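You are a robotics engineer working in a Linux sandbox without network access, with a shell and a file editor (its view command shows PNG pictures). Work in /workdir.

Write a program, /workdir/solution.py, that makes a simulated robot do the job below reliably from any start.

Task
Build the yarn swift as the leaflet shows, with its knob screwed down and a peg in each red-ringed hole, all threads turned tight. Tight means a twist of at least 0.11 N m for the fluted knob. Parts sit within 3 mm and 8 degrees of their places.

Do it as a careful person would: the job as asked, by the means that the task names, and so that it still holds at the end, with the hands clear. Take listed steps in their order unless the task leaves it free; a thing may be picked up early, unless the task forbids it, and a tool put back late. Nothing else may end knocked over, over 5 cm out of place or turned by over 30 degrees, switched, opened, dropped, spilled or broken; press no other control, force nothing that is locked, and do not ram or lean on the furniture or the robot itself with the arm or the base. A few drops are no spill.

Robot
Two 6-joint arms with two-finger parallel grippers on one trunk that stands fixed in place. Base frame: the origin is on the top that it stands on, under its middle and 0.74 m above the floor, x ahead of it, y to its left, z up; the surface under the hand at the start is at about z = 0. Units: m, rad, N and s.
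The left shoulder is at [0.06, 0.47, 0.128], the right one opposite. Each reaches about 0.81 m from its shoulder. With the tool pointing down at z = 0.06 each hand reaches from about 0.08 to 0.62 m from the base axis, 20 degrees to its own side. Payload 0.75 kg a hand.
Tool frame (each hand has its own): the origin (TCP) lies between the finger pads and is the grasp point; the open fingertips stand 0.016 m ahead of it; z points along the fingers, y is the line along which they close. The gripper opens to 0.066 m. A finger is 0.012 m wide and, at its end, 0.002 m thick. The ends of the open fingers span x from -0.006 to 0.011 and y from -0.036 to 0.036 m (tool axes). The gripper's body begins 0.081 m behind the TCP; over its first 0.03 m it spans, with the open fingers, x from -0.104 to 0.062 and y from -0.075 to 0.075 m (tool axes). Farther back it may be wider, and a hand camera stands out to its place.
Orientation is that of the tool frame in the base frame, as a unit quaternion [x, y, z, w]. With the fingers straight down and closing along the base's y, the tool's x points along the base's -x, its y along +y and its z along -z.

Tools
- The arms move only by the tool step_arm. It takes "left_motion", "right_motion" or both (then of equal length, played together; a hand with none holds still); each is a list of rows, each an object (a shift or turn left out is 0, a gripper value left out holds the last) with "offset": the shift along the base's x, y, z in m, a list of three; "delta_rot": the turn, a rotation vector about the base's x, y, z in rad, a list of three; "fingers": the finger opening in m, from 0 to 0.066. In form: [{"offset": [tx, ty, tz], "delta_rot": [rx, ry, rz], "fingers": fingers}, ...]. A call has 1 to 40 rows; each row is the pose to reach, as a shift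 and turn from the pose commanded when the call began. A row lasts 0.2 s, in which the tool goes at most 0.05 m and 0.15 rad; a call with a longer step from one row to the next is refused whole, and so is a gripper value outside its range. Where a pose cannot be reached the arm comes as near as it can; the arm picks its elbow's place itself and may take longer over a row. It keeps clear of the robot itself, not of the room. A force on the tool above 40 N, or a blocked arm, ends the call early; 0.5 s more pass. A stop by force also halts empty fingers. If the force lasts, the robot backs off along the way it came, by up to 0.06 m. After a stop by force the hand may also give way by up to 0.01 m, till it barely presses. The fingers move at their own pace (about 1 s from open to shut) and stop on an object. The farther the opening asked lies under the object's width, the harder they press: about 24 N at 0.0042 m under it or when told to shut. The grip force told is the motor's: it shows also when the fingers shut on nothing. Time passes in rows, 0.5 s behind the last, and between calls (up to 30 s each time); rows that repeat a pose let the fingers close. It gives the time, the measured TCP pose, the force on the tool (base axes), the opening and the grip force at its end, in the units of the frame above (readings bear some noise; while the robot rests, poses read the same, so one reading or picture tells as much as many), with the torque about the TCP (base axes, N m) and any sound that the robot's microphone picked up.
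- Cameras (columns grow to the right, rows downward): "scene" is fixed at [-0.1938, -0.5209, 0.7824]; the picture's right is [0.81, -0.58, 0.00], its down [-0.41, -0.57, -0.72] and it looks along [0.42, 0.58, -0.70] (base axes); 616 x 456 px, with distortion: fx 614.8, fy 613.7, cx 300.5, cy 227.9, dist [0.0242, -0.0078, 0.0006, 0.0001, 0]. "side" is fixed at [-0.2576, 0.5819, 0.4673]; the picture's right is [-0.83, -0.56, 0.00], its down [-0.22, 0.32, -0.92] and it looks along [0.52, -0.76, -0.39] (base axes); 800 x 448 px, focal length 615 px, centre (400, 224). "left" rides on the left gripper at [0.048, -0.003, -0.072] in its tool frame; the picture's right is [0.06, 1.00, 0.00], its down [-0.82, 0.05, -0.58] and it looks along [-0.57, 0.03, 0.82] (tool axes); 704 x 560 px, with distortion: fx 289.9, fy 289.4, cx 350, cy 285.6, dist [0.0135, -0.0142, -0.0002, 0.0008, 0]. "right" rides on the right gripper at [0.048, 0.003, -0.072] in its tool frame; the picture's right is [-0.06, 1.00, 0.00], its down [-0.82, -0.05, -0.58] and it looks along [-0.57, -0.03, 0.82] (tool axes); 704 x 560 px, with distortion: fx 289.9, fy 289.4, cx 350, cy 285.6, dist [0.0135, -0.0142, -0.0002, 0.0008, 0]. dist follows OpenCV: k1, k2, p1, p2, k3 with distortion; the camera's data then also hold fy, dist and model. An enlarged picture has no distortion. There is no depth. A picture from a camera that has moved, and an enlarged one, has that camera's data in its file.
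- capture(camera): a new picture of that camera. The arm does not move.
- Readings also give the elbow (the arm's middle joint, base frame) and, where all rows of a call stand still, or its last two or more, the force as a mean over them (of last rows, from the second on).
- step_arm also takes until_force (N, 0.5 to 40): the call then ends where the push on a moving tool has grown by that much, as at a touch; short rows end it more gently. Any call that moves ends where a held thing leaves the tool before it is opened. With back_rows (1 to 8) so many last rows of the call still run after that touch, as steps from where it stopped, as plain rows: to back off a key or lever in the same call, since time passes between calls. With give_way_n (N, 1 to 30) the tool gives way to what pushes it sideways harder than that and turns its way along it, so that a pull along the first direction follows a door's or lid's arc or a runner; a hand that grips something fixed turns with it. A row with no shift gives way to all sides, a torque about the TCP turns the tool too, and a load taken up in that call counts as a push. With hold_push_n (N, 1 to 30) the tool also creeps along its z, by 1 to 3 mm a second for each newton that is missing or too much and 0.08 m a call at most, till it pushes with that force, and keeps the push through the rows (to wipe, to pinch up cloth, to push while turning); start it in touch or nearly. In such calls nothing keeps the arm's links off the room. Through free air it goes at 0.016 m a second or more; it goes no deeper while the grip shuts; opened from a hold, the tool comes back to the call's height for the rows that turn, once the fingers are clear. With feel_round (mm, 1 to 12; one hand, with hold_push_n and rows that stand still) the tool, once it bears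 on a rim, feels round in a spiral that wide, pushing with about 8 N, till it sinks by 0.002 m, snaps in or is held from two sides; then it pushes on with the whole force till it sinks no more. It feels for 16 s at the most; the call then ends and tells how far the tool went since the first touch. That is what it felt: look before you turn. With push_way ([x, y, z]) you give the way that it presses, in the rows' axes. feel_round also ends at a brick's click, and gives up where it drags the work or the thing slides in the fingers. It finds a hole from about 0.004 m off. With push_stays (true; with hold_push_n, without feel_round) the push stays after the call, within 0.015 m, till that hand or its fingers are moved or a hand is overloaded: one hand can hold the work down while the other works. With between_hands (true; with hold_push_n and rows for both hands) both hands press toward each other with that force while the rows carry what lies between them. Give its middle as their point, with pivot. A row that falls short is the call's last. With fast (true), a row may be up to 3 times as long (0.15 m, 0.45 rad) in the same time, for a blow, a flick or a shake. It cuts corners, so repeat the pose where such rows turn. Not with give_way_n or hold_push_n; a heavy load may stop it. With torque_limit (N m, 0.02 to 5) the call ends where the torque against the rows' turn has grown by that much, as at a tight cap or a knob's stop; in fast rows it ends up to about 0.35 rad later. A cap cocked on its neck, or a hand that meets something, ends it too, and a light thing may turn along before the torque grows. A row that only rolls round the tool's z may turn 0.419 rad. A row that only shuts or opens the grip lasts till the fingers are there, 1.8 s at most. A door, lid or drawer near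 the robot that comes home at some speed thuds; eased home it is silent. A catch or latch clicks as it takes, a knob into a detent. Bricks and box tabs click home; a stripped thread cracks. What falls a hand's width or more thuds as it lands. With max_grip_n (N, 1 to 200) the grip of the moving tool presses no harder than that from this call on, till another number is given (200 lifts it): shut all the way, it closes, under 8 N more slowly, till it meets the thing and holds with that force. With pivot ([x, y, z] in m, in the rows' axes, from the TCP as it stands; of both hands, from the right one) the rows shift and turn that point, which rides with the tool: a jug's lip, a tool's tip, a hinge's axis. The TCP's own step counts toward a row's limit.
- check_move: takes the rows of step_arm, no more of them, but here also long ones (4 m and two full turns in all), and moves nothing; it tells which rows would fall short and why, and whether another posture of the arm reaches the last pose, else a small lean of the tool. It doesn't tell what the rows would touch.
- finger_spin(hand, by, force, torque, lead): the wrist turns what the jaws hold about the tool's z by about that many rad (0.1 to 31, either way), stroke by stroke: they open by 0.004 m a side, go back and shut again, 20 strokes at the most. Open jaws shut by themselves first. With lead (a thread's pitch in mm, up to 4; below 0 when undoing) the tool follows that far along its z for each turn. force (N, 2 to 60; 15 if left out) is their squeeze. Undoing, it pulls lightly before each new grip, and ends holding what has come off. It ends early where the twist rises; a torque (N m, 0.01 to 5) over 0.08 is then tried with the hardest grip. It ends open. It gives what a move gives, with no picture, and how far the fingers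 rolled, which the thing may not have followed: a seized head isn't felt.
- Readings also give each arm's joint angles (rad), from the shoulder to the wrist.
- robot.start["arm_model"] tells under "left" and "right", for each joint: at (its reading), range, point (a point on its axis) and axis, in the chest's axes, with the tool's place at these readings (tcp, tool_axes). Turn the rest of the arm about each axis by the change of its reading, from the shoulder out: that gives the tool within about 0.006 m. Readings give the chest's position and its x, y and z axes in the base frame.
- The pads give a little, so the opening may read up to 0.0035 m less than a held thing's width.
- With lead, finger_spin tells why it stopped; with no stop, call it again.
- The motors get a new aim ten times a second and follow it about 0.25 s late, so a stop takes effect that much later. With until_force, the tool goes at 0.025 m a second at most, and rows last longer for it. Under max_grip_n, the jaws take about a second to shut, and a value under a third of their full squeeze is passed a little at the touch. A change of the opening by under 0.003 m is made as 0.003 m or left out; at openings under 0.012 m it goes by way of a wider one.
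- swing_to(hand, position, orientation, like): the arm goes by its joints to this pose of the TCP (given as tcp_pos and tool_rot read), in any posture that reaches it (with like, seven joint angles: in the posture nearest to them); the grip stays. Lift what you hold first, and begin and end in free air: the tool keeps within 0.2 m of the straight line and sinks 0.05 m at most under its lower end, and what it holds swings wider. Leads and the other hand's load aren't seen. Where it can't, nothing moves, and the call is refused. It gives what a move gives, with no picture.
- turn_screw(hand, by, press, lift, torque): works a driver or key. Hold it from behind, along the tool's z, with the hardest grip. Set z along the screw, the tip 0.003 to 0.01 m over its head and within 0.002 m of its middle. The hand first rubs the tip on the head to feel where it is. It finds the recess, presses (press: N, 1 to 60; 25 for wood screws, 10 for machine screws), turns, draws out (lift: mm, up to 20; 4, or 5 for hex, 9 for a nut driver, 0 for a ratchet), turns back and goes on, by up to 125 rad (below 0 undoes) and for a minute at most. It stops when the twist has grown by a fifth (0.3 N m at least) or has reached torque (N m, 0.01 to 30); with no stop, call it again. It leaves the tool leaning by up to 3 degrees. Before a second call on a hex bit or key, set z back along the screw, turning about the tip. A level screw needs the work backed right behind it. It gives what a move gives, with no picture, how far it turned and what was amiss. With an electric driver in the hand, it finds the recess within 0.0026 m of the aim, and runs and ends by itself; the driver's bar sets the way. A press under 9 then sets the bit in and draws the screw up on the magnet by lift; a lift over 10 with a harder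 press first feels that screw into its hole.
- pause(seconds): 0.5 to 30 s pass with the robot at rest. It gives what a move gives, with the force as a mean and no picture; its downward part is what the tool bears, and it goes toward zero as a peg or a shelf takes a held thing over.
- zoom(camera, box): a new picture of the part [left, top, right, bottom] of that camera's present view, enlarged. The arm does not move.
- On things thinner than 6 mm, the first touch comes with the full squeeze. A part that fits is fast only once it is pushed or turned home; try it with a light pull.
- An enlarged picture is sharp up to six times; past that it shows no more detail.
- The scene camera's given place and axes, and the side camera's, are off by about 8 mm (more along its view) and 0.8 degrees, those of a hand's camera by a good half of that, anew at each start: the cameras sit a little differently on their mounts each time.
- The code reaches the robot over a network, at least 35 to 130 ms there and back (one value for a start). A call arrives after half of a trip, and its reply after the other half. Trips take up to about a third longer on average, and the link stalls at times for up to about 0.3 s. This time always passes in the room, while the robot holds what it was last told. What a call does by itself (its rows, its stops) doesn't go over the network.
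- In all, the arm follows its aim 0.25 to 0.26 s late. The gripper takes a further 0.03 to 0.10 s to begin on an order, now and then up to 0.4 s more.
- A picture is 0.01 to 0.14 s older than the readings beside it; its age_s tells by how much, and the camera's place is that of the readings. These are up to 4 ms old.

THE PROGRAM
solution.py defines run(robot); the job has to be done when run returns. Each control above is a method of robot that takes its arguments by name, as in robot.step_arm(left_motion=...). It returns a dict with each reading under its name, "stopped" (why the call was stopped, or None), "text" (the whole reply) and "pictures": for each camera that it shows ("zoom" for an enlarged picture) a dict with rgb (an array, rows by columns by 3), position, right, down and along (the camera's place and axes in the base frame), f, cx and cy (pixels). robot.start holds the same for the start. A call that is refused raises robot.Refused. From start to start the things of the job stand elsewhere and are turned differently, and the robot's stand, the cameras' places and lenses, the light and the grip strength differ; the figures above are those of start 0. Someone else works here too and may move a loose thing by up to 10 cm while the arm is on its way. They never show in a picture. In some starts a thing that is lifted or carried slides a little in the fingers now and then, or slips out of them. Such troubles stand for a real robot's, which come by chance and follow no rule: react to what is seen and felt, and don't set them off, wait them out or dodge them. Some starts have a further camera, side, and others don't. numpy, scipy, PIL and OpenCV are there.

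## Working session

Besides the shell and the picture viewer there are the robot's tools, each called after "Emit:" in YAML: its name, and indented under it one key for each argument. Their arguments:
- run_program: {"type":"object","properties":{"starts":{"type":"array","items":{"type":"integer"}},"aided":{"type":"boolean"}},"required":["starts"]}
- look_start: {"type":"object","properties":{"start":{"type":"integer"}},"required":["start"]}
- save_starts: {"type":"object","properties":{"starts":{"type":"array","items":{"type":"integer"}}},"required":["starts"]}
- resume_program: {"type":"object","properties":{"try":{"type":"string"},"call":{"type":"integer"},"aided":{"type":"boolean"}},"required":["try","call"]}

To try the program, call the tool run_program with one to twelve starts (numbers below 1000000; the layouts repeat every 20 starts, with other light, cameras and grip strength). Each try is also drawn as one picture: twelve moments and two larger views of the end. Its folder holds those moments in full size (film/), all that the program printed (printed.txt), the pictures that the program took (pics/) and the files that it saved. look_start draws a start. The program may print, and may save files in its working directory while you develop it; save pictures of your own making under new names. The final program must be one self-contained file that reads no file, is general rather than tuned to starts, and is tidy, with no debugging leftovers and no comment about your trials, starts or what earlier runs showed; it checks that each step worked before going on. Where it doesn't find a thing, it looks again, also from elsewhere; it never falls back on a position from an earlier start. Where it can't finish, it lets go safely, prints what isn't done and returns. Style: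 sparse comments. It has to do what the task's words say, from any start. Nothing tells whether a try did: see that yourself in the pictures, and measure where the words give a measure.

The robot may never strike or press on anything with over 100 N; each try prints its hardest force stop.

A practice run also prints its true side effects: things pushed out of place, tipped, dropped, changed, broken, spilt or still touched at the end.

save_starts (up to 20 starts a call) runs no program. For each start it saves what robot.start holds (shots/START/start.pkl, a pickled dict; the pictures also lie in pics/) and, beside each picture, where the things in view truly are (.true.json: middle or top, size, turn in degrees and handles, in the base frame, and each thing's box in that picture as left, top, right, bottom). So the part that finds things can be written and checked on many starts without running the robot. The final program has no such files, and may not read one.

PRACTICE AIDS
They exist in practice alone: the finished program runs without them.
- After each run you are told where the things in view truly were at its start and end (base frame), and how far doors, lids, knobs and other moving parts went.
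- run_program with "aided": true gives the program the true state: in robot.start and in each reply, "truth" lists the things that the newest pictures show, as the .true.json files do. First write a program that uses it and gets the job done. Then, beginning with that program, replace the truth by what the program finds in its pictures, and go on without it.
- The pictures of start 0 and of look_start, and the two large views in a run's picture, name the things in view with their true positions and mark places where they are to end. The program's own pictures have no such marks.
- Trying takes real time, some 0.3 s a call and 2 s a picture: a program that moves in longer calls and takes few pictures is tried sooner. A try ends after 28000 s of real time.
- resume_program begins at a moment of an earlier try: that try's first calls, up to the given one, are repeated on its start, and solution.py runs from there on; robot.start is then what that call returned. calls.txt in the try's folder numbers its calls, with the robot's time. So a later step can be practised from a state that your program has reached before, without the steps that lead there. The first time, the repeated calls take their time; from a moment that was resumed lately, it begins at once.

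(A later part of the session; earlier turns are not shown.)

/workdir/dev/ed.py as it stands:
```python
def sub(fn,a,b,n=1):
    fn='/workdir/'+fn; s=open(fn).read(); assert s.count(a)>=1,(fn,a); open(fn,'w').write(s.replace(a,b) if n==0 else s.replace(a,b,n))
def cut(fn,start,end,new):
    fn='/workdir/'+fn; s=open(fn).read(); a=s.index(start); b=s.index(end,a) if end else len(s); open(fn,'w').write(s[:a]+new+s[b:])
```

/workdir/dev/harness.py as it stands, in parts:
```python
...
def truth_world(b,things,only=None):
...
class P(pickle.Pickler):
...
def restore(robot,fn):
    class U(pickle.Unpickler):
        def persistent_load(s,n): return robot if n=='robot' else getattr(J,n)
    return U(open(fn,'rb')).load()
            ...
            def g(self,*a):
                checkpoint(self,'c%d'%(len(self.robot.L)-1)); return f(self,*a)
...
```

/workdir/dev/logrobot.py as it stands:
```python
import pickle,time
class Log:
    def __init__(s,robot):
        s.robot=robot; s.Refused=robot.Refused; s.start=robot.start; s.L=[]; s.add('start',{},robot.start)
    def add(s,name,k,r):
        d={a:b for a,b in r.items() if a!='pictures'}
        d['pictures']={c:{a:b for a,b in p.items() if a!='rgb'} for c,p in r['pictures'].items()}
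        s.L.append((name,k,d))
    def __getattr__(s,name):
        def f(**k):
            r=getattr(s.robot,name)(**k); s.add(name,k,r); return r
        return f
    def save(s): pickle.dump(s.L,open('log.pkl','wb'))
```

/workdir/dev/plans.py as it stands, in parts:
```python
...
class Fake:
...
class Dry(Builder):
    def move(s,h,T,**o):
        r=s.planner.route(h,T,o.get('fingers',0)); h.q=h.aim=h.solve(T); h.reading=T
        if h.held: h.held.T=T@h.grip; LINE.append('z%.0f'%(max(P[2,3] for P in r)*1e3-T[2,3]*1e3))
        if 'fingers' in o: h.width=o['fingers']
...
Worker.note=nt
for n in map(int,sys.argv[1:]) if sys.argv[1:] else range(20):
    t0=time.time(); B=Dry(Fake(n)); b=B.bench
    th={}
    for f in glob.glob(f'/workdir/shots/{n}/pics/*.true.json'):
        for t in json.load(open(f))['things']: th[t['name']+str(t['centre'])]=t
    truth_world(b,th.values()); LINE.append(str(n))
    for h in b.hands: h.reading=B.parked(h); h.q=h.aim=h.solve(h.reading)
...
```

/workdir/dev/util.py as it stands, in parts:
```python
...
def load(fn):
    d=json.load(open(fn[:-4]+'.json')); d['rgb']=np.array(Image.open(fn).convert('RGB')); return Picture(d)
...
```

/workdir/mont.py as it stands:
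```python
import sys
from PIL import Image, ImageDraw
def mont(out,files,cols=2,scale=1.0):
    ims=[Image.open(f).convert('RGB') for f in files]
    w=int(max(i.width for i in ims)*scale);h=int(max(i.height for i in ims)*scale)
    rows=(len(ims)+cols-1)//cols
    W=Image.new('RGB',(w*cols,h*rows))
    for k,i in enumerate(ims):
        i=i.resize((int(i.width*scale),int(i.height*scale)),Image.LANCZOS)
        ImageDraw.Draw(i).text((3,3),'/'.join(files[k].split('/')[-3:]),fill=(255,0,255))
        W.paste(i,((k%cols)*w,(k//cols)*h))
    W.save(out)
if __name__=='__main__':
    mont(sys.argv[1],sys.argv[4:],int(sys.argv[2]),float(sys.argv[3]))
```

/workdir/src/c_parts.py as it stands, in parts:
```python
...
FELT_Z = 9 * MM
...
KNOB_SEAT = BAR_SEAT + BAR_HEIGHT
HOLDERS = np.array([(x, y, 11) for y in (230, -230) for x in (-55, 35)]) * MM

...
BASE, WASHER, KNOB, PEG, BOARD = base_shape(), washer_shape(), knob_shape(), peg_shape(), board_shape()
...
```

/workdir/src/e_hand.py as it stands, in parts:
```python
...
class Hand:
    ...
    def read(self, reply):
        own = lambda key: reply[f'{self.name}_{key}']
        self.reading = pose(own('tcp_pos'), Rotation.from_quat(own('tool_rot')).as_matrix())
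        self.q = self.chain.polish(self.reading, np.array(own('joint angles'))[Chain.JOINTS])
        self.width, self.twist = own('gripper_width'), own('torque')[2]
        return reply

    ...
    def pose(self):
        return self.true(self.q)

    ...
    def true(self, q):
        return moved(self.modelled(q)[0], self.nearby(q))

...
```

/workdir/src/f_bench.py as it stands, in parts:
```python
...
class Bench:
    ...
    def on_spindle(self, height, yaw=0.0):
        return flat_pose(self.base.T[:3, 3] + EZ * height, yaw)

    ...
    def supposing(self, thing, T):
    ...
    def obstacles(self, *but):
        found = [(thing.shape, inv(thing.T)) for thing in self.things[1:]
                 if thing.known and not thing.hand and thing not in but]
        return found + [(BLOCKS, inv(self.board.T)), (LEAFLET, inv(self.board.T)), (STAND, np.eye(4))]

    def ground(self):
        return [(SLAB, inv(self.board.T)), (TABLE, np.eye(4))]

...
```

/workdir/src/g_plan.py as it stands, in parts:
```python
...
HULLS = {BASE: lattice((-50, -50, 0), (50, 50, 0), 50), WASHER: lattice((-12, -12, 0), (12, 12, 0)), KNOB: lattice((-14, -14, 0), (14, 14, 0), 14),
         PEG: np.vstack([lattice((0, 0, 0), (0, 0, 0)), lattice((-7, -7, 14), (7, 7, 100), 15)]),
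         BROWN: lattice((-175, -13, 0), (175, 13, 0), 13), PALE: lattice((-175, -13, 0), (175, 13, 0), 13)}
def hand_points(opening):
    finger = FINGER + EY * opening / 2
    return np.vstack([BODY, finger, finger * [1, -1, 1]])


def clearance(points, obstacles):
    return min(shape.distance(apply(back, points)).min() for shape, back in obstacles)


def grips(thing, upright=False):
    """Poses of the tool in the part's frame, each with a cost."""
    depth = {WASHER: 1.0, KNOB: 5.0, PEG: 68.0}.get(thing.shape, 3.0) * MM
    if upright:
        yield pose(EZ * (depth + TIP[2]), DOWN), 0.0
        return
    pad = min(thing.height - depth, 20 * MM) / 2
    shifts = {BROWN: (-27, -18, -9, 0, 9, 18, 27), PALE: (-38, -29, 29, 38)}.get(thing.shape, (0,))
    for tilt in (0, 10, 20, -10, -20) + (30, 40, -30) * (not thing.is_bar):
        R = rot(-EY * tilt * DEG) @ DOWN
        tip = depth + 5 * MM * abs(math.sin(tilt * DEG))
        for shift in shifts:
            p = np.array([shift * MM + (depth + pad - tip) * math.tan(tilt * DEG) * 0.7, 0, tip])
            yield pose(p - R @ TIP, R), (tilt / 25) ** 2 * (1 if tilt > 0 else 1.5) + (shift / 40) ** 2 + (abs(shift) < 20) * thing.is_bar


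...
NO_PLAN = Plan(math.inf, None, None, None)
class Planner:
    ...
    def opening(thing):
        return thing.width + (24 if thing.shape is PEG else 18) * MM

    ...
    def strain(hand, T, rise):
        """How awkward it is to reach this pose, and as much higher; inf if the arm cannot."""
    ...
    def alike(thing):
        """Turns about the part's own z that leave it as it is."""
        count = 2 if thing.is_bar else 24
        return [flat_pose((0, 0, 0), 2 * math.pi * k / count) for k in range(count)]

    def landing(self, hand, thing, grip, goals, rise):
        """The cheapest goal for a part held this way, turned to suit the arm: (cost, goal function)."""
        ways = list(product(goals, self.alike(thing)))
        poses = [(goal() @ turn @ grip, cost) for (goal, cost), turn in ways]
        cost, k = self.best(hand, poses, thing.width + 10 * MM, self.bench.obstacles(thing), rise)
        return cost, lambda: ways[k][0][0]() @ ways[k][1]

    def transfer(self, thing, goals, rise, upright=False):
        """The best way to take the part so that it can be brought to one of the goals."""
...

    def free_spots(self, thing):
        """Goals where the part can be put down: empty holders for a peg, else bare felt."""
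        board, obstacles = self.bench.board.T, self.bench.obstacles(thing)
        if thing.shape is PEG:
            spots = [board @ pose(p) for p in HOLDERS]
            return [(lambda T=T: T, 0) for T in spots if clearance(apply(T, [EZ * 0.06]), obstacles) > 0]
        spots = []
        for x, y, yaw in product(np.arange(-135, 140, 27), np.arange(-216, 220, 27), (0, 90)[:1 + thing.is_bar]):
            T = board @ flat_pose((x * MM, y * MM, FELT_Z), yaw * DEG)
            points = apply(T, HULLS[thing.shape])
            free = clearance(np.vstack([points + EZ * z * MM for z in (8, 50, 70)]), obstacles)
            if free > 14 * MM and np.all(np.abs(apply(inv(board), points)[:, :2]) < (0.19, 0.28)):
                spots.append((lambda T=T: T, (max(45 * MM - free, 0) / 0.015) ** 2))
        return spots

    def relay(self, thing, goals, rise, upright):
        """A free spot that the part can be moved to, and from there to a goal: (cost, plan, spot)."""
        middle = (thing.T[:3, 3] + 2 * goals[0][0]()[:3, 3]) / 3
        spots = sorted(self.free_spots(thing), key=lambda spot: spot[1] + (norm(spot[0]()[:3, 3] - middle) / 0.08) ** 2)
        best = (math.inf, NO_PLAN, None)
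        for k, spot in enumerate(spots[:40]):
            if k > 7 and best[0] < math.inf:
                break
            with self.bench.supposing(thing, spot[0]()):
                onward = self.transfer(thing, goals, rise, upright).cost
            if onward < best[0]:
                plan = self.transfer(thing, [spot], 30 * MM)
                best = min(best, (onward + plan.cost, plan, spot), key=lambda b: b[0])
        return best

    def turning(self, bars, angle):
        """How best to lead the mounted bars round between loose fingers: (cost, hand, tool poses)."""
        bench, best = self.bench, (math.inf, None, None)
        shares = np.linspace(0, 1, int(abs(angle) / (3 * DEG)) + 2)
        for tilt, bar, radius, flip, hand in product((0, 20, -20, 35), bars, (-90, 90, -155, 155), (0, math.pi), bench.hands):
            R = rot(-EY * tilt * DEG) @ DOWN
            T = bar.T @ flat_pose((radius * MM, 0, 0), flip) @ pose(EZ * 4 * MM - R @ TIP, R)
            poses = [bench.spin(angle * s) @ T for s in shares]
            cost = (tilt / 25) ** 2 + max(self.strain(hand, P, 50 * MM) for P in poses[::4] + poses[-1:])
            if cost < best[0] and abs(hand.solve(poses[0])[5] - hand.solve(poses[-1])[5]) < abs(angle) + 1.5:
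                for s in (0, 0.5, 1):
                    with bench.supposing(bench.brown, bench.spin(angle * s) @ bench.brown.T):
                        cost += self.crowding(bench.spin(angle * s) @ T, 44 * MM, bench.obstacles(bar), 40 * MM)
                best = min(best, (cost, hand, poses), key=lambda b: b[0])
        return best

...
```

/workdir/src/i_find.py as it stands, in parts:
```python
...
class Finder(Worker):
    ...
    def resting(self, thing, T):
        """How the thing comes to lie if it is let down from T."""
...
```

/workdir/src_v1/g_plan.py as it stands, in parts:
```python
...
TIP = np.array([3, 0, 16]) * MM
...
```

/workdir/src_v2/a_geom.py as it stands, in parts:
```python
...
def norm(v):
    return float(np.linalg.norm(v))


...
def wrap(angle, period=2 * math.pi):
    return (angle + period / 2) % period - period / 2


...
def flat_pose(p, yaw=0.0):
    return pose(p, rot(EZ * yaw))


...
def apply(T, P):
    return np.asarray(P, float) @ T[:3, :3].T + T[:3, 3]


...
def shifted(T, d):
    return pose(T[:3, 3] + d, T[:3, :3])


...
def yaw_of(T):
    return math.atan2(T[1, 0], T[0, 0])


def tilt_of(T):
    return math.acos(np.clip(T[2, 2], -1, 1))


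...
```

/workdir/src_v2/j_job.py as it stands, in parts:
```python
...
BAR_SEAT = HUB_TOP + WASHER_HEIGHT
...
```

```bash
cd /workdir && ls runs/029_start84 runs/029_start84/film runs/029_start84/pics | head -80; cat runs/029_start84/looks.txt
```

```text
runs/029_start84:
c19.ck
c53.ck
c55.ck
c57.ck
calls.txt
film
film.png
log.pkl
look001.jpg
look002.jpg
look003.jpg
look004.jpg
look005.jpg
look006.jpg
look007.jpg
look008.jpg
look009.jpg
look010.jpg
look011.jpg
look012.jpg
look013.jpg
look014.jpg
look015.jpg
look016.jpg
look017.jpg
look018.jpg
looks.txt
pics
printed.txt
solution.py

runs/029_start84/film:
00_0s.png
01_6s.png
02_19s.png
03_26s.png
04_43s.png
05_58s.png
06_70s.png
07_82s.png
08_93s.png
09_98s.png
10_113s.png
11_139s.png

runs/029_start84/pics:
000_left.json
000_left.png
000_right.json
000_right.png
000_scene.json
000_scene.png
000_side.json
000_side.png
001_scene.json
001_scene.png
002_zoom.json
002_zoom.png
003_zoom.json
003_zoom.png
009_left.json
009_left.png
012_left.json
012_left.png
018_right.json
018_right.png
020_right.json
020_right.png
026_left.json
026_left.png
029_left.json
029_left.png
031_left.json
031_left.png
039_left.json
039_left.png
042_left.json
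042_left.png
048_left.json
look1 @7 l d=17.4mm 6.3deg boa:0.95/70 bas:0.92/206 was:0.93/41 peg:0.63/54
look2 @9 l d=2.2mm 0.2deg boa:0.98/161 bas:0.86/256 pal:0.95/167 was:0.88/39 peg:0.65/52
look3 @13 r d=8.6mm 4.2deg boa:0.80/94 bas:0.86/80 bro:0.83/138 pal:0.99/161 was:0.77/26 kno:0.58/52 peg:0.68/52
look4 @15 r d=4.7mm 0.8deg boa:0.96/163 bas:0.81/218 bro:0.91/84 pal:1.00/97 kno:0.73/52 peg:0.77/52 peg:0.84/57
look5 @19 l d=0.8mm 0.3deg boa:0.93/90 bas:0.98/62 pal:0.85/20 was:0.92/37 peg:0.84/52 peg:0.88/60
look6 @21 l d=1.3mm 0.4deg boa:0.77/90 bas:0.82/319 bro:0.74/58 pal:0.93/83 *was:0.89/79
look7 @23 l d=0.2mm 0.2deg boa:0.84/74 bas:0.86/287 pal:0.88/80 *was:0.95/97
look8 @29 l d=0.4mm 0.2deg boa:0.71/50 bas:0.85/191 bro:0.89/18 pal:0.90/71 *^was:1.00/102
look9 @31 l d=0.3mm 0.2deg boa:1.00/52 *bas:0.89/287 bro:0.70/65 pal:0.99/112 ^was:0.94/101
look10 @36 l d=0.7mm 0.1deg boa:1.00/53 *bas:0.85/285 bro:0.75/66 pal:0.99/111 ^was:0.97/102
look11 @38 l d=0.8mm 0.2deg boa:1.00/53 bas:0.78/286 bro:0.79/67 pal:1.00/110 ^was:0.94/101
look12 @40 l d=0.6mm 0.0deg boa:1.00/53 bas:0.77/286 bro:0.77/68 pal:0.95/106 ^was:1.00/101
look13 @42 l d=0.7mm 0.2deg boa:1.00/56 bas:0.92/306 bro:0.69/68 pal:0.93/107 ^was:0.96/78
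look14 @44 l d=0.6mm 0.2deg boa:1.00/56 bas:0.89/334 bro:0.74/68 pal:0.95/105 ^was:0.96/69
look15 @46 l d=0.3mm 0.2deg boa:1.00/56 bas:0.83/334 bro:0.72/68 pal:0.95/107 ^was:0.88/68
look16 @48 l d=0.3mm 0.1deg boa:1.00/57 bas:0.83/342 bro:0.74/68 pal:0.95/107 ^was:0.96/63
look17 @50 l d=0.6mm 0.1deg boa:0.99/98 bas:0.87/345 bro:0.74/71 pal:0.96/121 *was:0.93/75
look18 @53 l d=0.8mm 0.1deg boa:0.97/99 bas:0.91/343 bro:0.75/70 pal:0.98/124 *was:1.00/53 peg:0.81/27
```

View /workdir/runs/029_start84/film.png

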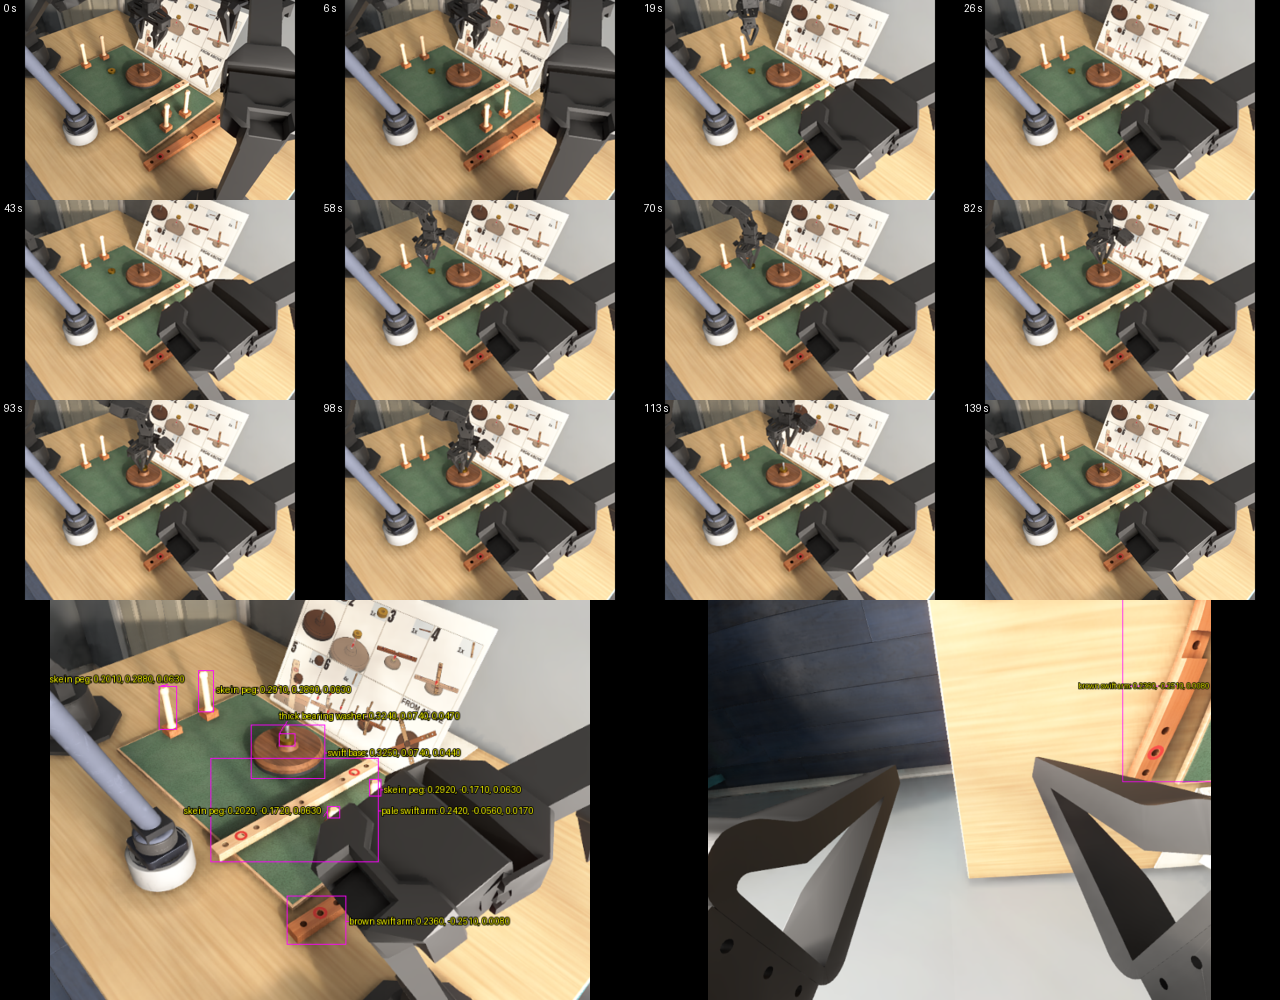

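```bash
cd /workdir && cat > dev/t11.py <<'EOF'
from harness import *
class R: 
    Refused=KeyError
B=restore(R(),sys.argv[1]); b=B.bench; P_=B.planner
print(b.brown.T[:3,3]*1e3, yaw_of(b.brown.T)/DEG, [p.T[:3,3]*1e3 for p in b.pegs], b.base.T[:3,3]*1e3)
th=b.brown; obs=b.obstacles(th)
goals=[(lambda yaw=yaw:b.on_spindle(BAR_SEAT,yaw),0) for yaw in np.arange(12)*15*DEG]
for grip,c in grips(th):
  for h in b.hands:
    for turn in P_.alike(th):
        T=th.T@turn@grip
        s=P_.strain(h,T,.05)
        if s<1e9:
            pts=apply(T,hand_points(P_.opening(th)))
            fr=clearance(np.vstack([pts,pts+EZ*.025]),obs); g=clearance(pts,b.ground())
            if fr>-0.001: print(h.name,'tilt %.0f shift %.0f'%(math.asin(grip[0,2])/DEG,apply(grip,TIP)[0]*1e3),'strain %.1f free %.1f ground %.1f'%(s,fr*1e3,g*1e3),'land %.1f'%P_.landing(h,th,grip,goals,.045)[0])
sp=P_.free_spots(th); print(len(sp),[( (s[0]()[:2,3]*1e3).round().tolist(),round(yaw_of(s[0]())/DEG),round(s[1],1)) for s in sp])
EOF
cd dev && PYTHONPATH=/workdir/src python t11.py ../runs/029_start84/c53.ck
```

```text
Traceback (most recent call last):
  File "/workdir/dev/t11.py", line 1, in <module>
    from harness import *
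  File "/workdir/dev/harness.py", line 1, in <module>
    from util import *
  File "/workdir/dev/util.py", line 2, in <module>
    from d_fit import *
  File "/workdir/src/d_fit.py", line 1, in <module>
    from c_parts import *
  File "/workdir/src/c_parts.py", line 1, in <module>
    from b_shape import *
  File "/workdir/src/b_shape.py", line 1, in <module>
    from a_geom import *
  File "/workdir/src/a_geom.py", line 6, in <module>
    import cv2
ModuleNotFoundError: No module named 'cv2'
```

```bash
cd /workdir/dev && echo $PYTHONPATH; head -5 util.py; python t11.py ../runs/029_start84/c53.ck
```

```text
import sys,json,pickle,glob,os; sys.path[:0]=['/workdir/src','/workdir/dev']
from d_fit import *
from PIL import Image
from scipy.optimize import least_squares
np.set_printoptions(precision=4,suppress=True,linewidth=200)
[ 240.4 -247.1    0.4] 175.04880391867482 [array([199.8, 292.2,  11. ]), array([290. , 293.2,  11. ]), array([ 205.5, -167.7,   11. ]), array([ 295.4, -166.5,   11. ])] [325.6  77.8   9.1]
right tilt 0 shift -27 strain 0.8 free -0.0 ground 3.3 land inf
right tilt 0 shift -27 strain 0.2 free -0.7 ground 3.5 land inf
right tilt 0 shift -18 strain 0.8 free 4.4 ground 3.3 land inf
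right tilt 0 shift -9 strain 0.8 free 10.2 ground 3.4 land inf
right tilt 0 shift -9 strain 0.1 free 5.3 ground 3.4 land inf
right tilt 0 shift 0 strain 0.8 free 8.3 ground 3.4 land inf
right tilt 0 shift 0 strain 0.1 free 12.3 ground 3.4 land inf
right tilt 0 shift 9 strain 0.8 free -0.7 ground 3.4 land inf
right tilt 0 shift 9 strain 0.1 free 7.0 ground 3.4 land inf
right tilt 0 shift 18 strain 0.1 free 0.5 ground 3.3 land inf
right tilt 0 shift 27 strain 0.1 free 2.2 ground 3.3 land inf
right tilt 10 shift -26 strain 1.0 free 0.6 ground 3.1 land 2.1
right tilt 10 shift -17 strain 1.0 free 2.1 ground 3.2 land 4.9
right tilt 10 shift -8 strain 1.0 free 0.7 ground 3.2 land inf
right tilt 10 shift 1 strain 0.9 free 5.2 ground 3.2 land inf
right tilt 10 shift 1 strain 0.2 free -0.5 ground 3.2 land inf
right tilt 10 shift 10 strain 0.9 free 8.9 ground 3.2 land inf
right tilt 10 shift 10 strain 0.2 free 5.9 ground 3.2 land inf
right tilt 10 shift 19 strain 0.9 free 5.8 ground 3.3 land inf
right tilt 10 shift 19 strain 0.2 free 10.5 ground 3.2 land inf
right tilt 10 shift 28 strain 0.2 free 4.8 ground 3.2 land inf
right tilt 20 shift -26 strain 1.1 free 1.7 ground 3.0 land 0.9
right tilt 20 shift -17 strain 1.1 free 0.5 ground 3.0 land 2.4
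right tilt 20 shift -8 strain 1.1 free 0.1 ground 3.0 land 2.6
right tilt 20 shift 19 strain 1.0 free 0.9 ground 3.1 land 3.8
right tilt 20 shift 19 strain 0.4 free -1.0 ground 3.0 land 3.8
right tilt 20 shift 28 strain 1.0 free 5.9 ground 3.1 land inf
right tilt 20 shift 28 strain 0.3 free 1.0 ground 3.0 land inf
right tilt -10 shift -28 strain 0.7 free 7.9 ground 3.2 land inf
right tilt -10 shift -28 strain 0.1 free 2.7 ground 3.3 land inf
right tilt -10 shift -19 strain 0.6 free 6.0 ground 3.2 land inf
right tilt -10 shift -19 strain 0.1 free 9.8 ground 3.3 land inf
right tilt -10 shift -10 strain 0.6 free 1.0 ground 3.2 land inf
right tilt -10 shift -10 strain 0.1 free 5.8 ground 3.2 land inf
right tilt -10 shift -1 strain 0.1 free 2.2 ground 3.2 land inf
right tilt -10 shift 8 strain 0.1 free 0.5 ground 3.2 land inf
right tilt -10 shift 17 strain 0.5 free -0.7 ground 3.3 land 5.9
right tilt -10 shift 17 strain 0.1 free -0.0 ground 3.2 land 5.9
right tilt -10 shift 26 strain 0.1 free 0.5 ground 3.1 land 3.2
right tilt -20 shift -28 strain 0.1 free 2.8 ground 3.1 land 5.5
right tilt -20 shift -1 strain 0.1 free -0.4 ground 3.0 land 6.0
right tilt -20 shift 8 strain 0.0 free -0.0 ground 3.0 land 3.7
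right tilt -20 shift 17 strain 0.0 free 0.5 ground 3.0 land 3.4
right tilt -20 shift 26 strain 0.0 free -0.1 ground 3.0 land 1.7
0 []
```

```bash
cd /workdir && sed -n 28,35p runs/029_start81/looks.txt; echo; sed -n 50,58p runs/029_start85/looks.txt; echo; sed -n 52,58p runs/029_start87/looks.txt; python mont.py /tmp/m.png 3 0.6 runs/029_start81/look0{29,30,31}.jpg runs/029_start85/look0{53,54,55}.jpg runs/029_start87/look0{54,55,56}.jpg
```

```text
look28 @79 l d=2.4mm 0.1deg boa:0.87/118 bas:0.95/64 *pal:0.64/234 kno:0.88/48 peg:0.85/55
look29 @81 l d=0.2mm 0.1deg boa:0.87/120 bas:0.94/38 *pal:0.65/268 kno:0.94/50 peg:0.90/31
look30 @86 l d=0.4mm 0.1deg boa:0.97/76 bas:1.00/38 *^pal:0.45/306 kno:0.95/22
look31 @86 l d=0.1mm 0.0deg boa:0.97/76 bas:1.00/38 *^pal:0.45/306 kno:0.95/22
look32 @89 l d=0.9mm 0.5deg *bas:0.93/135 bro:0.84/274 ^pal:0.96/300
look33 @90 l d=0.1mm 0.0deg bas:0.93/135 *bro:0.85/274 ^pal:0.96/300
look34 @97 l d=0.3mm 0.1deg *bas:0.91/141 bro:0.82/255 ^pal:0.92/300
look35 @99 l d=0.2mm 0.1deg bas:0.89/149 bro:0.80/206 ^pal:0.94/300

look50 @138 l d=0.4mm 0.2deg boa:1.00/24 *bas:0.87/126 bro:0.82/228 pal:0.96/253 ^kno:0.76/140
look51 @140 l d=0.8mm 0.2deg boa:0.93/67 bas:0.78/89 bro:0.92/60 pal:0.97/77 ^kno:0.82/140
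look52 @142 l d=0.2mm 0.1deg boa:0.94/69 bas:0.92/80 bro:0.78/27 pal:0.86/75 ^kno:0.82/141
look53 @144 l d=0.2mm 0.1deg boa:0.88/59 bas:0.92/85 pal:0.95/62 ^kno:0.81/141
look54 @146 l d=0.4mm 0.0deg boa:0.97/34 bas:0.96/89 pal:0.95/56 ^kno:0.79/140
look55 @148 l d=0.2mm 0.1deg bas:0.91/94 pal:0.91/47 ^kno:0.80/141
look56 @154 l d=0.4mm 0.1deg boa:0.89/136 bas:0.92/92 bro:0.81/153 pal:0.83/174 *kno:0.69/101 peg:0.80/20
look57 @156 l d=0.3mm 0.1deg boa:0.96/94 bas:0.90/103 bro:0.95/78 pal:0.66/144 *kno:0.80/120
look58 @161 l d=0.2mm 0.2deg boa:0.94/66 bas:0.88/80 bro:0.95/66 pal:0.86/83 *^kno:0.82/145

look52 @153 l d=0.5mm 0.2deg boa:1.00/101 bas:0.93/42 bro:0.84/88 *^kno:0.71/143 peg:0.64/22
look53 @155 l d=1.7mm 0.4deg boa:0.86/89 pal:0.82/105 ^kno:0.80/143
look54 @157 l d=0.4mm 0.1deg boa:0.82/86 pal:0.78/106 ^kno:0.76/144
look55 @159 l d=0.2mm 0.2deg boa:0.89/44 pal:0.67/103 ^kno:0.80/143
look56 @161 l d=0.1mm 0.1deg boa:0.87/40 pal:0.68/87 ^kno:0.81/143
look57 @167 l d=0.4mm 0.2deg boa:0.97/105 bas:1.00/16 bro:0.81/106 pal:0.91/111 *kno:0.57/97 peg:0.80/30
look58 @169 l d=0.3mm 0.2deg boa:0.99/96 bas:1.00/16 bro:1.00/41 pal:0.82/117 *kno:0.64/117
```

View /tmp/m.png

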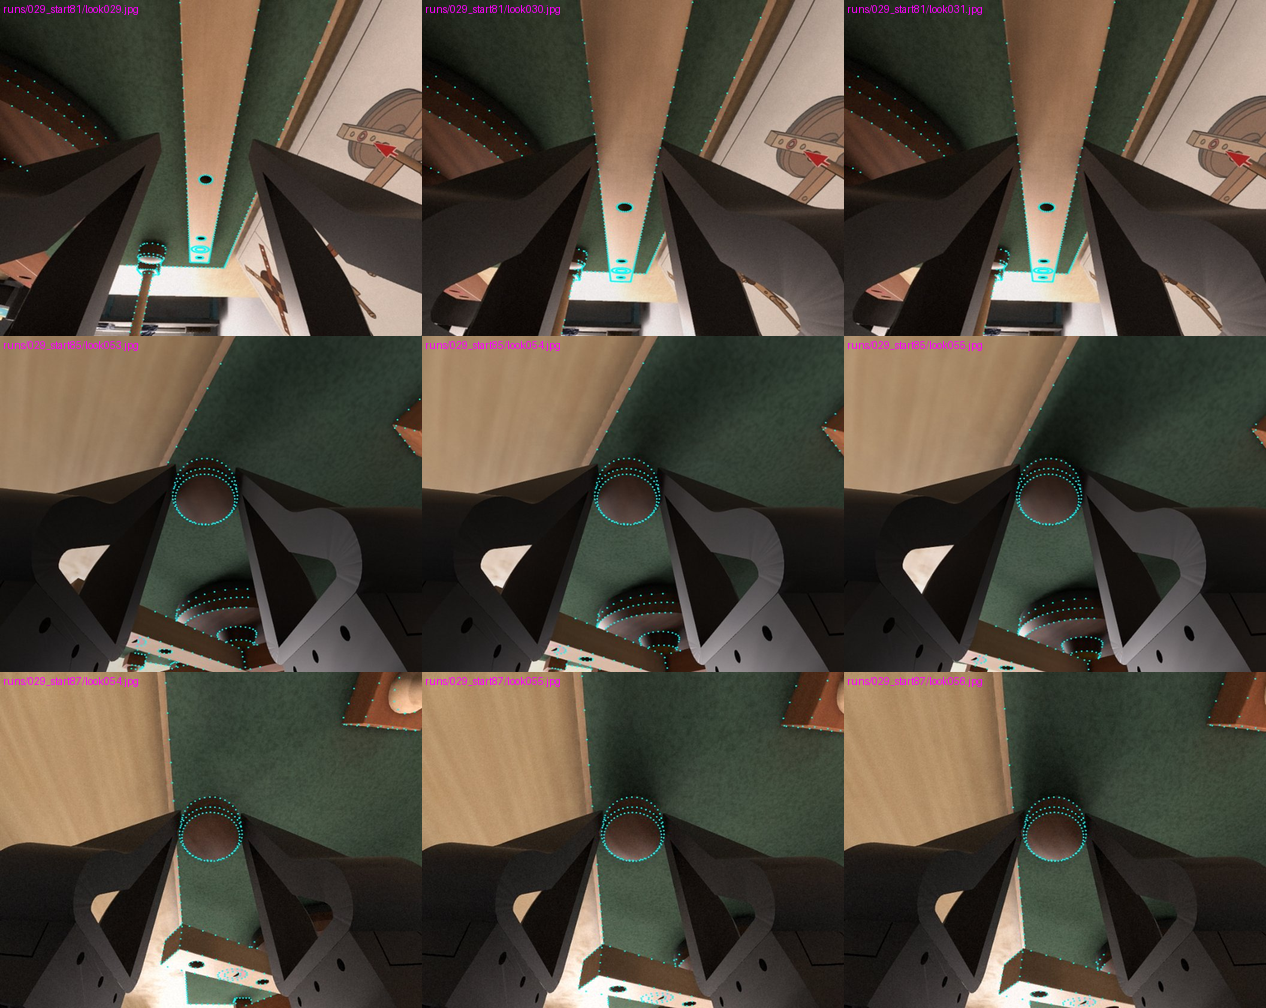

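```bash
cd /workdir && cp -r src src_v3 && cat > /tmp/e.py <<'EOF'
import sys; sys.path.insert(0,'/workdir/dev')
from ed import *
cut('src/g_plan.py','    def free_spots(self, thing):','    def turning(self','''    def free_spots(self, thing):
        """Goals where the part can be put down: empty holders for a peg, else bare felt or table."""
        board, obstacles = self.bench.board.T, self.bench.obstacles(thing)
        if thing.shape is PEG:
            spots = [board @ pose(p) for p in HOLDERS]
            return [(lambda T=T: T, 0) for T in spots if clearance(apply(T, [EZ * 0.06]), obstacles) > 0]
        spots = []
        for x, y, yaw in product(np.arange(-243, 140, 27), np.arange(-378, 380, 27), (90, 0, 30, -30)[:1 + 3 * thing.is_bar]):
            local = flat_pose((x * MM, y * MM, 0), yaw * DEG)
            beyond = (np.abs(apply(local, HULLS[thing.shape])[:, :2]) - BOARD_REACH).max(1)
            on_felt = beyond.max() < (25 if thing.is_bar else -12) * MM
            T = board @ shifted(local, EZ * FELT_Z * on_felt)
            points = apply(T, HULLS[thing.shape])
            if on_felt or beyond.min() > 20 * MM and points[:, 0].min() > 0 and np.abs(points[:, 1]).max() < 0.45:
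                free = clearance(np.vstack([points + EZ * z * MM for z in (8, 50, 70)]), obstacles)
                if free > 14 * MM:
                    spots.append((lambda T=T: T, (max(45 * MM - free, 0) / 0.015) ** 2 + 2 * (not on_felt)))
        return spots

    def relay(self, thing, goals, rise, upright):
        """A free spot that the part can be moved to, and from there to a goal: (cost, plan, spot)."""
        middle = (thing.T[:3, 3] + 2 * goals[0][0]()[:3, 3]) / 3
        spots = sorted(self.free_spots(thing), key=lambda spot: spot[1] + (norm(spot[0]()[:3, 3] - middle) / 0.08) ** 2)
        best, tried = (math.inf, NO_PLAN, None), []
        for spot in spots:
            if len(tried) >= (8 if best[0] < 18 else 60):
                break
            if any(norm(gap(spot[0](), T) * [1, 1, 1, 0, 0, 0.07]) < (20 + len(tried)) * MM for T in tried):
                continue
            tried.append(spot[0]())
            with self.bench.supposing(thing, spot[0]()):
                onward = self.transfer(thing, goals, rise, upright).cost
            if onward < best[0]:
                plan = self.transfer(thing, [spot], 30 * MM)
                best = min(best, (onward + plan.cost, plan, spot), key=lambda b: b[0])
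        return best

''')
sub('src/c_parts.py',"HOLDERS = np.array(","BOARD_REACH = np.array([165, 260]) * MM\nHOLDERS = np.array(")
sub('src/g_plan.py','''    pad = min(thing.height - depth, 20 * MM) / 2
''','''    if thing.lying:
        for tilt, height in product((-45, -50, 50, -55, 55, -40, 60), (68, 55, 80)):
            R = rot(-EY * tilt * DEG) @ DOWN
            yield pose(np.array([2.5 * np.sign(tilt), 0, height]) * MM - R @ TIP, R), (tilt / 40) ** 2 + (height != 68)
        return
    pad = min(thing.height - depth, 20 * MM) / 2
''')
EOF
python /tmp/e.py; cd dev; python plans.py 4 5 7 10
```

```text
4 | was l c4 t0 z3 | bro r c7 t0 z12 | bro r c5 t20 z69 | pal l c1 t10 z11 | kno r c1 t20 z13 | kno l c3 t0 z3 | peg r c0 t10 z2 | peg r c0 t10 z2 | peg l c0 t10 z2 | peg l c0 t0 z2 y15 (39s)
5 | was l c5 t10 z3 | bro l c3 t0 z48 | pal l c2 t10 z11 | kno r c2 t10 z58 | kno l c4 t0 z3 | peg l c1 t30 z2 | peg r c1 t20 z2 | peg r c0 t0 z2 | peg l c0 t0 z2 y-105 (25s)
7 | was l c4 t0 z3 | bro l c7 t10 z48 | pal r c5 t10 z11 TURN30 | kno r c1 t0 z57 | kno l c3 t0 z3 | peg r c1 t30 z2 | peg l c0 t0 z2 | peg r c0 t0 z2 | peg l c0 t0 z2 y60 (26s)
10 | was l c5 t10 z3 | bro r c2 t0 z15 | pal r c2 t10 z11 | kno r c6 t0 z4 | peg r c0 t10 z2 | peg l c0 t0 z2 | peg r c0 t0 z2 | peg l c0 t0 z2 y75 (19s)
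```

```bash
cd /workdir/dev && cat > t12.py <<'EOF'
from harness import *
for n in range(20):
    th={}
    for f in glob.glob(f'/workdir/shots/{n}/pics/*.true.json'):
        for t in json.load(open(f))['things']: th[t['name']+str(t['centre'])]=t
    th=list(th.values()); g=lambda k:[t for t in th if k in t['name']]
    pegs=np.array([t['centre'] for t in g('peg')]); c=pegs.mean(0)+[0.01,0,0]
    bd=g('board')
    f=lambda k:'%s %4d %4d %3d y%4d t%s'%(k[:3],*((np.array(g(k)[0]['centre'])-[c[0],c[1],0])*1e3).round(),wrap(g(k)[0]['yaw'],180),g(k)[0]['tilt'])
    print(n,(c[:2]*1e3).round(),bd[0]['yaw'] if bd else None,'|',' | '.join(f(k) for k in ('base','washer','brown','pale','knob')))
EOF
python t12.py
```

```text
0 [260.   0.] -90.0 | bas  -10    0  44 y -90 t0 | was  -13  104  13 y -83 t0 | bro -125    0  17 y -90 t0 | pal  100  -42  17 y -87 t0 | kno   25 -157  20 y -76 t0
1 [360.  50.] -90.0 | bas  -10    0  44 y -90 t0 | was    7  186  13 y -28 t0 | bro -154  -13  17 y  78 t0 | pal  115    0  17 y -90 t0 | kno   51 -160  20 y -45 t0
2 [360.   0.] -90.0 | bas  -10    0  44 y -90 t0 | was  -15  183  13 y -17 t0 | bro -125    0  17 y -90 t0 | pal  115    0  17 y -90 t0 | kno   30 -108  20 y  68 t0
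3 [352.  68.] -90.0 | bas  -10    0  44 y -90 t0 | was   20  187  13 y  84 t0 | bro -168 -124  17 y -79 t11 | pal  115    1  17 y -90 t0 | kno   27 -180  20 y  -8 t0
4 [256.  59.] -90.0 | bas   68   15  44 y -88 t0 | was   -3  129  13 y -15 t0 | bro  -21 -310   8 y  -5 t0 | pal  -15 -115  17 y  -3 t0 | kno  -13 -191  20 y -82 t0
5 [360.  50.] -90.0 | bas  -10    0  44 y -90 t0 | was   34  171  13 y  37 t0 | bro -112  194  17 y -89 t0 | pal  115    0  17 y -90 t0 | kno   18 -168  20 y -70 t0
6 [310.  50.] -90.0 | bas  -10    0  44 y -90 t0 | was   39  171  13 y -38 t0 | bro -166  -43  17 y -70 t7 | pal  115    0  17 y -90 t0 | kno   64 -129  20 y  12 t0
7 [360.  50.] -90.0 | bas  -10    0  44 y -90 t0 | was    8  166  13 y  37 t0 | bro -141 -167  17 y  88 t0 | pal  114 -143  17 y  85 t0 | kno   47 -125  20 y -80 t0
8 [260.  50.] -90.0 | bas  -14  -22  44 y -76 t0 | was  -12  210  13 y  75 t0 | bro -125    0  17 y -90 t0 | pal  115    0  17 y -90 t0 | kno  -10 -150  20 y -90 t0
9 [360.  50.] -90.0 | bas  -10    0  44 y -90 t0 | was   50  105  13 y   6 t0 | bro -156  -69  17 y -87 t0 | pal  115    0  17 y -90 t0 | kno   54 -129  20 y -19 t0
10 [310. -50.] None | bas  -10    0  44 y -90 t0 | was   41  100  13 y  85 t0 | bro -178    7  14 y -84 t12 | pal  115    0  17 y -90 t0 | kno    6 -122  20 y -80 t0
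11 [360. -50.] -90.0 | bas  -10    0  44 y -90 t0 | was   49  113  13 y -79 t0 | bro -111  309  15 y -86 t2 | pal  115    0  17 y -90 t0 | kno  108 -213  20 y -67 t0
12 [354.  50.] -89.0 | bas   13   30  44 y -90 t0 | was  111  226  13 y  17 t0 | bro -174  131  16 y -69 t7 | pal  115    2  17 y -89 t0 | kno   57 -166  20 y   8 t0
13 [360.   0.] -90.0 | bas  -14  -23  44 y   7 t0 | was   52  146  13 y  29 t0 | bro -125    0  17 y -90 t0 | pal  115    0  17 y -90 t0 | kno   -1 -145  20 y -22 t0
14 [360.  50.] -90.0 | bas  -10    0  44 y -90 t0 | was   32  170  13 y  70 t0 | bro -137  258  17 y -83 t0 | pal  116  -46  17 y -90 t0 | kno   30 -121  20 y  40 t0
15 [348. 100.] -88.0 | bas    5   21  44 y  81 t0 | was  106  152  13 y -26 t0 | bro -150   66  17 y  78 t0 | pal  124  -57  17 y -90 t0 | kno   50 -154  20 y  -9 t0
16 [305.  52.] None | bas   56  -94  44 y -74 t0 | was  -21   30  13 y  58 t0 | bro -172 -156  16 y -73 t7 | pal   95  217  17 y -89 t0 | kno  116 -220  20 y -57 t0
17 [306.  56.] -90.0 | bas  -11    0  44 y -90 t0 | was   11  106  13 y  22 t0 | bro -169   83  17 y -74 t8 | pal  114    1  17 y -90 t0 | kno  -10 -150  20 y -90 t0
18 [302.  53.] -92.0 | bas  -10    0  44 y  88 t0 | was   -4  190  13 y  38 t0 | bro -131  -21  17 y  84 t0 | pal  122   53  17 y  81 t0 | kno  104 -214  20 y -81 t0
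19 [310.   0.] -90.0 | bas  -10    0  44 y -90 t0 | was  112  224  13 y -19 t0 | bro -160 -100  17 y -79 t0 | pal  115    0  17 y -90 t0 | kno  138 -223  20 y  89 t0
```

```bash
cd /workdir/dev && python - <<'EOF'
s=open('plans.py').read()
s=s.replace("""for n in map(int,sys.argv[1:]) if sys.argv[1:] else range(20):
    t0=time.time(); B=Dry(Fake(n)); b=B.bench
""","""def invent(B,n):
    b=B.bench; r=np.random.default_rng(n); U=r.uniform
    b.board.T=flat_pose([U(.25,.365),U(-.06,.1),0],U(-3,3)*DEG); b.board.lost=False
    for p,h in zip(b.pegs,HOLDERS): p.T=b.board.T@pose(h); p.lost=False
    for th,(x,y),(dx,dy),dyaw in ((b.base,(-10,0),(70,90),0),(b.pale,(115,0),(60,220),20),(b.brown,(-135,0),(60,300),22),(b.washer,(30,150),(110,110),0),(b.knob,(40,-160),(110,100),0)):
        for k in range(3000):
            w=(r.random()<.55) or k>0 or not (th.is_bar or th is b.base); wild=w and r.random()<.12 and th is not b.base
            X,Y,yaw=(U(-200,150),U(-330,330),U(-90,90)) if wild else (x+w*U(-dx,dx),y+w*U(-dy,dy),90+w*U(-dyaw,dyaw))
            T=b.board.T@flat_pose((X*MM,Y*MM,0),yaw*DEG); pts=apply(T,HULLS[th.shape]*(1.4 if th is b.base else 1))
            if pts[:,0].min()<0.03 or clearance(np.vstack([pts+EZ*.015,pts+EZ*.03]),b.obstacles())<0.008: continue
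            T=B.resting(th,T)
            if tilt_of(T)>3*DEG and not th.is_bar or tilt_of(T)>12*DEG or T[2,3]>0.012: continue
            th.T,th.lost=T,False; break
        else: raise SystemExit('no room')
    LINE.append(' '.join('%s%s'%(t.name[:3],[*(t.T[:2,3]*1e3).round().astype(int).tolist()]+[round(yaw_of(t.T)/DEG)]*t.is_bar) for t in b.things[:6]).replace(', ',','))
for n in (map(int,sys.argv[1:]) if sys.argv[1:] else range(20)) if __name__=='__main__' else []:
    t0=time.time(); B=Dry(Fake(n%20)); b=B.bench
""")
s=s.replace("glob.glob(f'/workdir/shots/{n}/pics","glob.glob(f'/workdir/shots/{n%20}/pics")
s=s.replace("truth_world(b,th.values()); LINE.append(str(n))","LINE.append(str(n)); invent(B,n) if n>=100 else truth_world(b,th.values())")
s=s.replace("if h.held: h.held.T=T@h.grip; LINE.append('z%.0f'%(max(P[2,3] for P in r)*1e3-T[2,3]*1e3))","if h.held: h.held.T=T@h.grip")
open('plans.py','w').write(s)
EOF
export OMP_NUM_THREADS=1 OPENBLAS_NUM_THREADS=1
(python -u plans.py $(seq 100 117) > /tmp/p1.txt 2>&1 &) ; timeout 560 python -u plans.py $(seq 120 137) > /tmp/p2.txt 2>&1; cat /tmp/p1.txt /tmp/p2.txt | sed 's/| peg [lr] c[0-5] t[0-9]* //g'
```

```text
100 boa[346,35] bas[351,88] bro[211,38,89] pal[461,33,89] was[342,265] kno[403,-109] !!the washer is out of reach y89 (80s)
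101 boa[359,-2] bas[349,-3] bro[208,-25,92] pal[455,4,87] was[362,139] kno[300,-135] | was l c4 t10 | bro r c4 t0 | pal l c3 t20 | kno r c8 t0 y90 (23s)
102 boa[268,34] bas[251,104] bro[133,29,92] pal[383,38,92] was[214,205] kno[280,-99] | was l c5 t20 | bro l c2 t0 | pal l c1 t10 | kno r c1 t0 | kno l c4 t0 y-120 (27s)
103 boa[286,-24] bas[276,-24] bro[151,-20,88] pal[401,-28,88] was[267,118] kno[357,-231] | was l c5 t10 | bro l c2 t0 | pal r c1 t10 | kno r c8 t0 y-75 (27s)
104 boa[346,51] bas[373,92] bro[211,55,88] pal[469,74,79] was[430,270] kno[338,-70] | was l c6 t10 | bro l c10 t0 | pal l c5 t20 TURN30 | kno r c0 t0 | kno l c3 t0 y-75 (30s)
105 boa[323,99] bas[275,170] bro[168,114,86] pal[438,94,88] was[425,296] kno[386,-94] | was l c5 t10 | bro l c2 t0 | pal l c1 t10 | kno r c2 t10 | kno l c3 t0 y-105 (32s)
106 boa[363,-54] bas[301,-83] bro[229,47,77] pal[473,154,76] was[500,10] kno[507,-179] | was l c6 t30 | bro r c3 t0 | pal l c2 t20 | kno r c5 t0 y60 (22s)
107 boa[325,16] bas[315,16] bro[159,150,107] pal[440,16,90] was[227,67] kno[267,-176] | was l c7 t0 | bro l c2 t0 | pal l c2 t10 | kno r c10 t0 !!no free way y-90 (26s)
108 boa[348,41] bas[279,40] bro[165,109,70] pal[468,60,84] was[441,218] kno[451,-153] | was l c5 t0 | bro l c2 t0 | pal l c2 t10 | kno r c5 t0 y-105 (29s)
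109 boa[313,75] bas[261,11] bro[149,74,73] pal[438,-94,98] was[307,210] kno[386,-62] | was l c4 t0 | bro l c6 t0 | pal r c5 t10 | kno r c3 t0 y-75 (31s)
110 boa[357,22] bas[401,-55] bro[222,19,91] pal[487,228,86] was[387,187] kno[297,-136] | was l c6 t30 | bro r c4 t0 | pal l c3 t20 | kno r c6 t0 y15 (25s)
111 boa[268,-33] bas[258,-33] bro[133,-33,90] pal[383,-33,90] was[212,56] kno[366,-252] | was l c4 t10 | bro l c2 t0 | pal r c1 t10 | kno r c4 t0 y-75 (27s)
112 boa[263,75] bas[251,134] bro[128,71,92] pal[384,-58,104] was[299,264] kno[320,-82] | was l c6 t10 | bro l c3 t0 | pal l c2 t20 | kno r c0 t10 | kno l c3 t0 y-120 (30s)
113 boa[258,-36] bas[248,-35] bro[123,-31,88] pal[331,-218,87] was[321,84] kno[395,-234] | was l c4 t10 | bro r c2 t0 | pal r c1 t0 | kno r c4 t0 y30 (26s)
114 boa[334,-37] bas[324,-37] bro[186,-37,105] pal[428,181,103] was[303,64] kno[285,-201] | was l c5 t10 | bro r c3 t0 | pal l c2 t10 TURN30 | kno r c4 t0 y15 (31s)
115 boa[331,37] bas[321,37] bro[187,140,96] pal[438,-117,77] was[395,126] kno[383,-81] | was l c4 t0 | bro l c5 t0 | pal r c3 t0 TURN30 | kno r c1 t0 | kno l c3 t0 y60 (28s)
116 boa[270,80] bas[260,80] bro[135,74,93] pal[389,5,80] was[369,146] kno[269,-130] | was l c4 t0 | bro l c2 t0 | pal l c1 t10 | kno r c5 t0 !!no free way y-120 (24s)
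120 boa[348,-51] bas[338,-51] bro[218,-131,89] pal[475,-260,87] was[462,17] kno[327,-273] | was l c5 t20 | bro r c2 t0 | pal r c1 t0 !!the knob is out of reach y30 (44s)
121 boa[323,-12] bas[313,-13] bro[188,-17,92] pal[436,59,98] was[296,144] kno[431,-250] | was l c5 t10 | bro r c2 t0 | pal l c1 t10 | kno r c4 t0 y75 (28s)
122 boa[345,-32] bas[336,17] bro[210,-30,89] pal[460,-33,89] was[307,139] kno[363,-191] | was l c5 t10 | bro l c2 t0 | pal r c2 t10 | kno r c6 t0 TURN15 y-60 (29s)
123 boa[328,-51] bas[364,24] bro[194,-47,88] pal[399,-267,87] was[445,146] kno[320,-206] | was l c4 t10 | bro l c3 t0 | pal r c2 t10 | kno r c0 t0 | kno l c4 t0 y-30 (29s)
124 boa[340,66] bas[330,65] bro[165,-207,112] pal[455,71,93] was[316,171] kno[373,-23] | was l c4 t0 | bro r c4 t10 | pal l c1 t10 | kno r c2 t10 | kno l c3 t0 y75 (22s)
125 boa[348,19] bas[378,70] bro[213,21,89] pal[483,-96,87] was[438,244] kno[390,-89] | was l c5 t10 | bro l c9 t0 | pal r c4 t20 TURN15 | kno r c2 t10 | kno l c3 t0 TURN15 y-45 (28s)
126 boa[251,91] bas[241,91] bro[118,-92,100] pal[366,85,87] was[261,264] kno[299,0] | was l c5 t10 | bro l c2 t0 | pal l c1 t0 | kno l c5 t0 y-105 (21s)
127 boa[257,-26] bas[247,-26] bro[117,159,81] pal[372,-29,89] was[262,206] kno[301,-176] !!the washer is out of reach y81 (83s)
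128 boa[326,16] bas[328,91] bro[475,322,6] pal[216,332,-82] was[451,223] kno[296,-166] | was l c4 t0 | bro l c3 t10 !!no free way y6 (19s)
129 boa[294,-23] bas[284,-23] bro[159,-28,92] pal[435,-73,95] was[219,117] kno[358,-170] | was l c4 t10 | bro l c4 t0 | pal r c3 t0 | kno r c4 t0 y-90 (29s)
130 boa[302,-48] bas[284,-135] bro[167,-45,89] pal[417,-50,89] was[399,166] kno[226,8] | was l c7 t30 | bro r c2 t0 | pal r c2 t10 | kno r c4 t0 y90 (24s)
131 boa[324,36] bas[382,107] bro[164,53,98] pal[295,61,-53] was[304,176] kno[354,-122] | was l c4 t10 | bro l c4 t0 | pal l c3 t20 | kno r c1 t0 | kno l c4 t0 TURN-15 TURN15 y-60 (28s)
132 boa[266,69] bas[256,68] bro[131,65,91] pal[381,72,91] was[280,198] kno[292,-79] | was l c4 t0 | bro l c2 t0 | pal l c1 t10 | kno r c2 t0 | kno l c3 t0 y-105 (25s)
133 boa[362,22] bas[352,22] bro[227,24,89] pal[477,20,89] was[344,138] kno[301,-86] | was l c4 t10 | bro l c3 t0 | pal l c2 t20 | kno r c1 t20 | kno l c4 t0 y-75 (24s)
134 boa[361,21] bas[351,21] bro[176,120,80] pal[476,21,90] was[323,133] kno[420,-128] | was l c4 t10 | bro l c3 t0 | pal l c2 t20 | kno r c1 t0 | kno l c5 t0 y-105 (24s)
135 boa[313,-15] bas[303,-15] bro[178,-21,92] pal[412,133,96] was[327,176] kno[358,-170] | was l c6 t10 | bro l c3 t0 | pal l c2 t0 | kno r c3 t0 y-45 (30s)
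136 boa[265,-49] bas[259,32] bro[130,-43,88] pal[385,-93,89] was[420,95] kno[291,-189] | was l c5 t10 | bro l c2 t0 | pal r c1 t10 | kno r c4 t0 TURN-15 y-90 (28s)
137 boa[349,-16] bas[339,-16] bro[157,170,85] pal[244,-189,5] was[440,163] kno[159,-137] | was l c5 t10 | bro l c3 t0 | pal r c1 t10 | kno r c4 t0 y-45 (20s)
```

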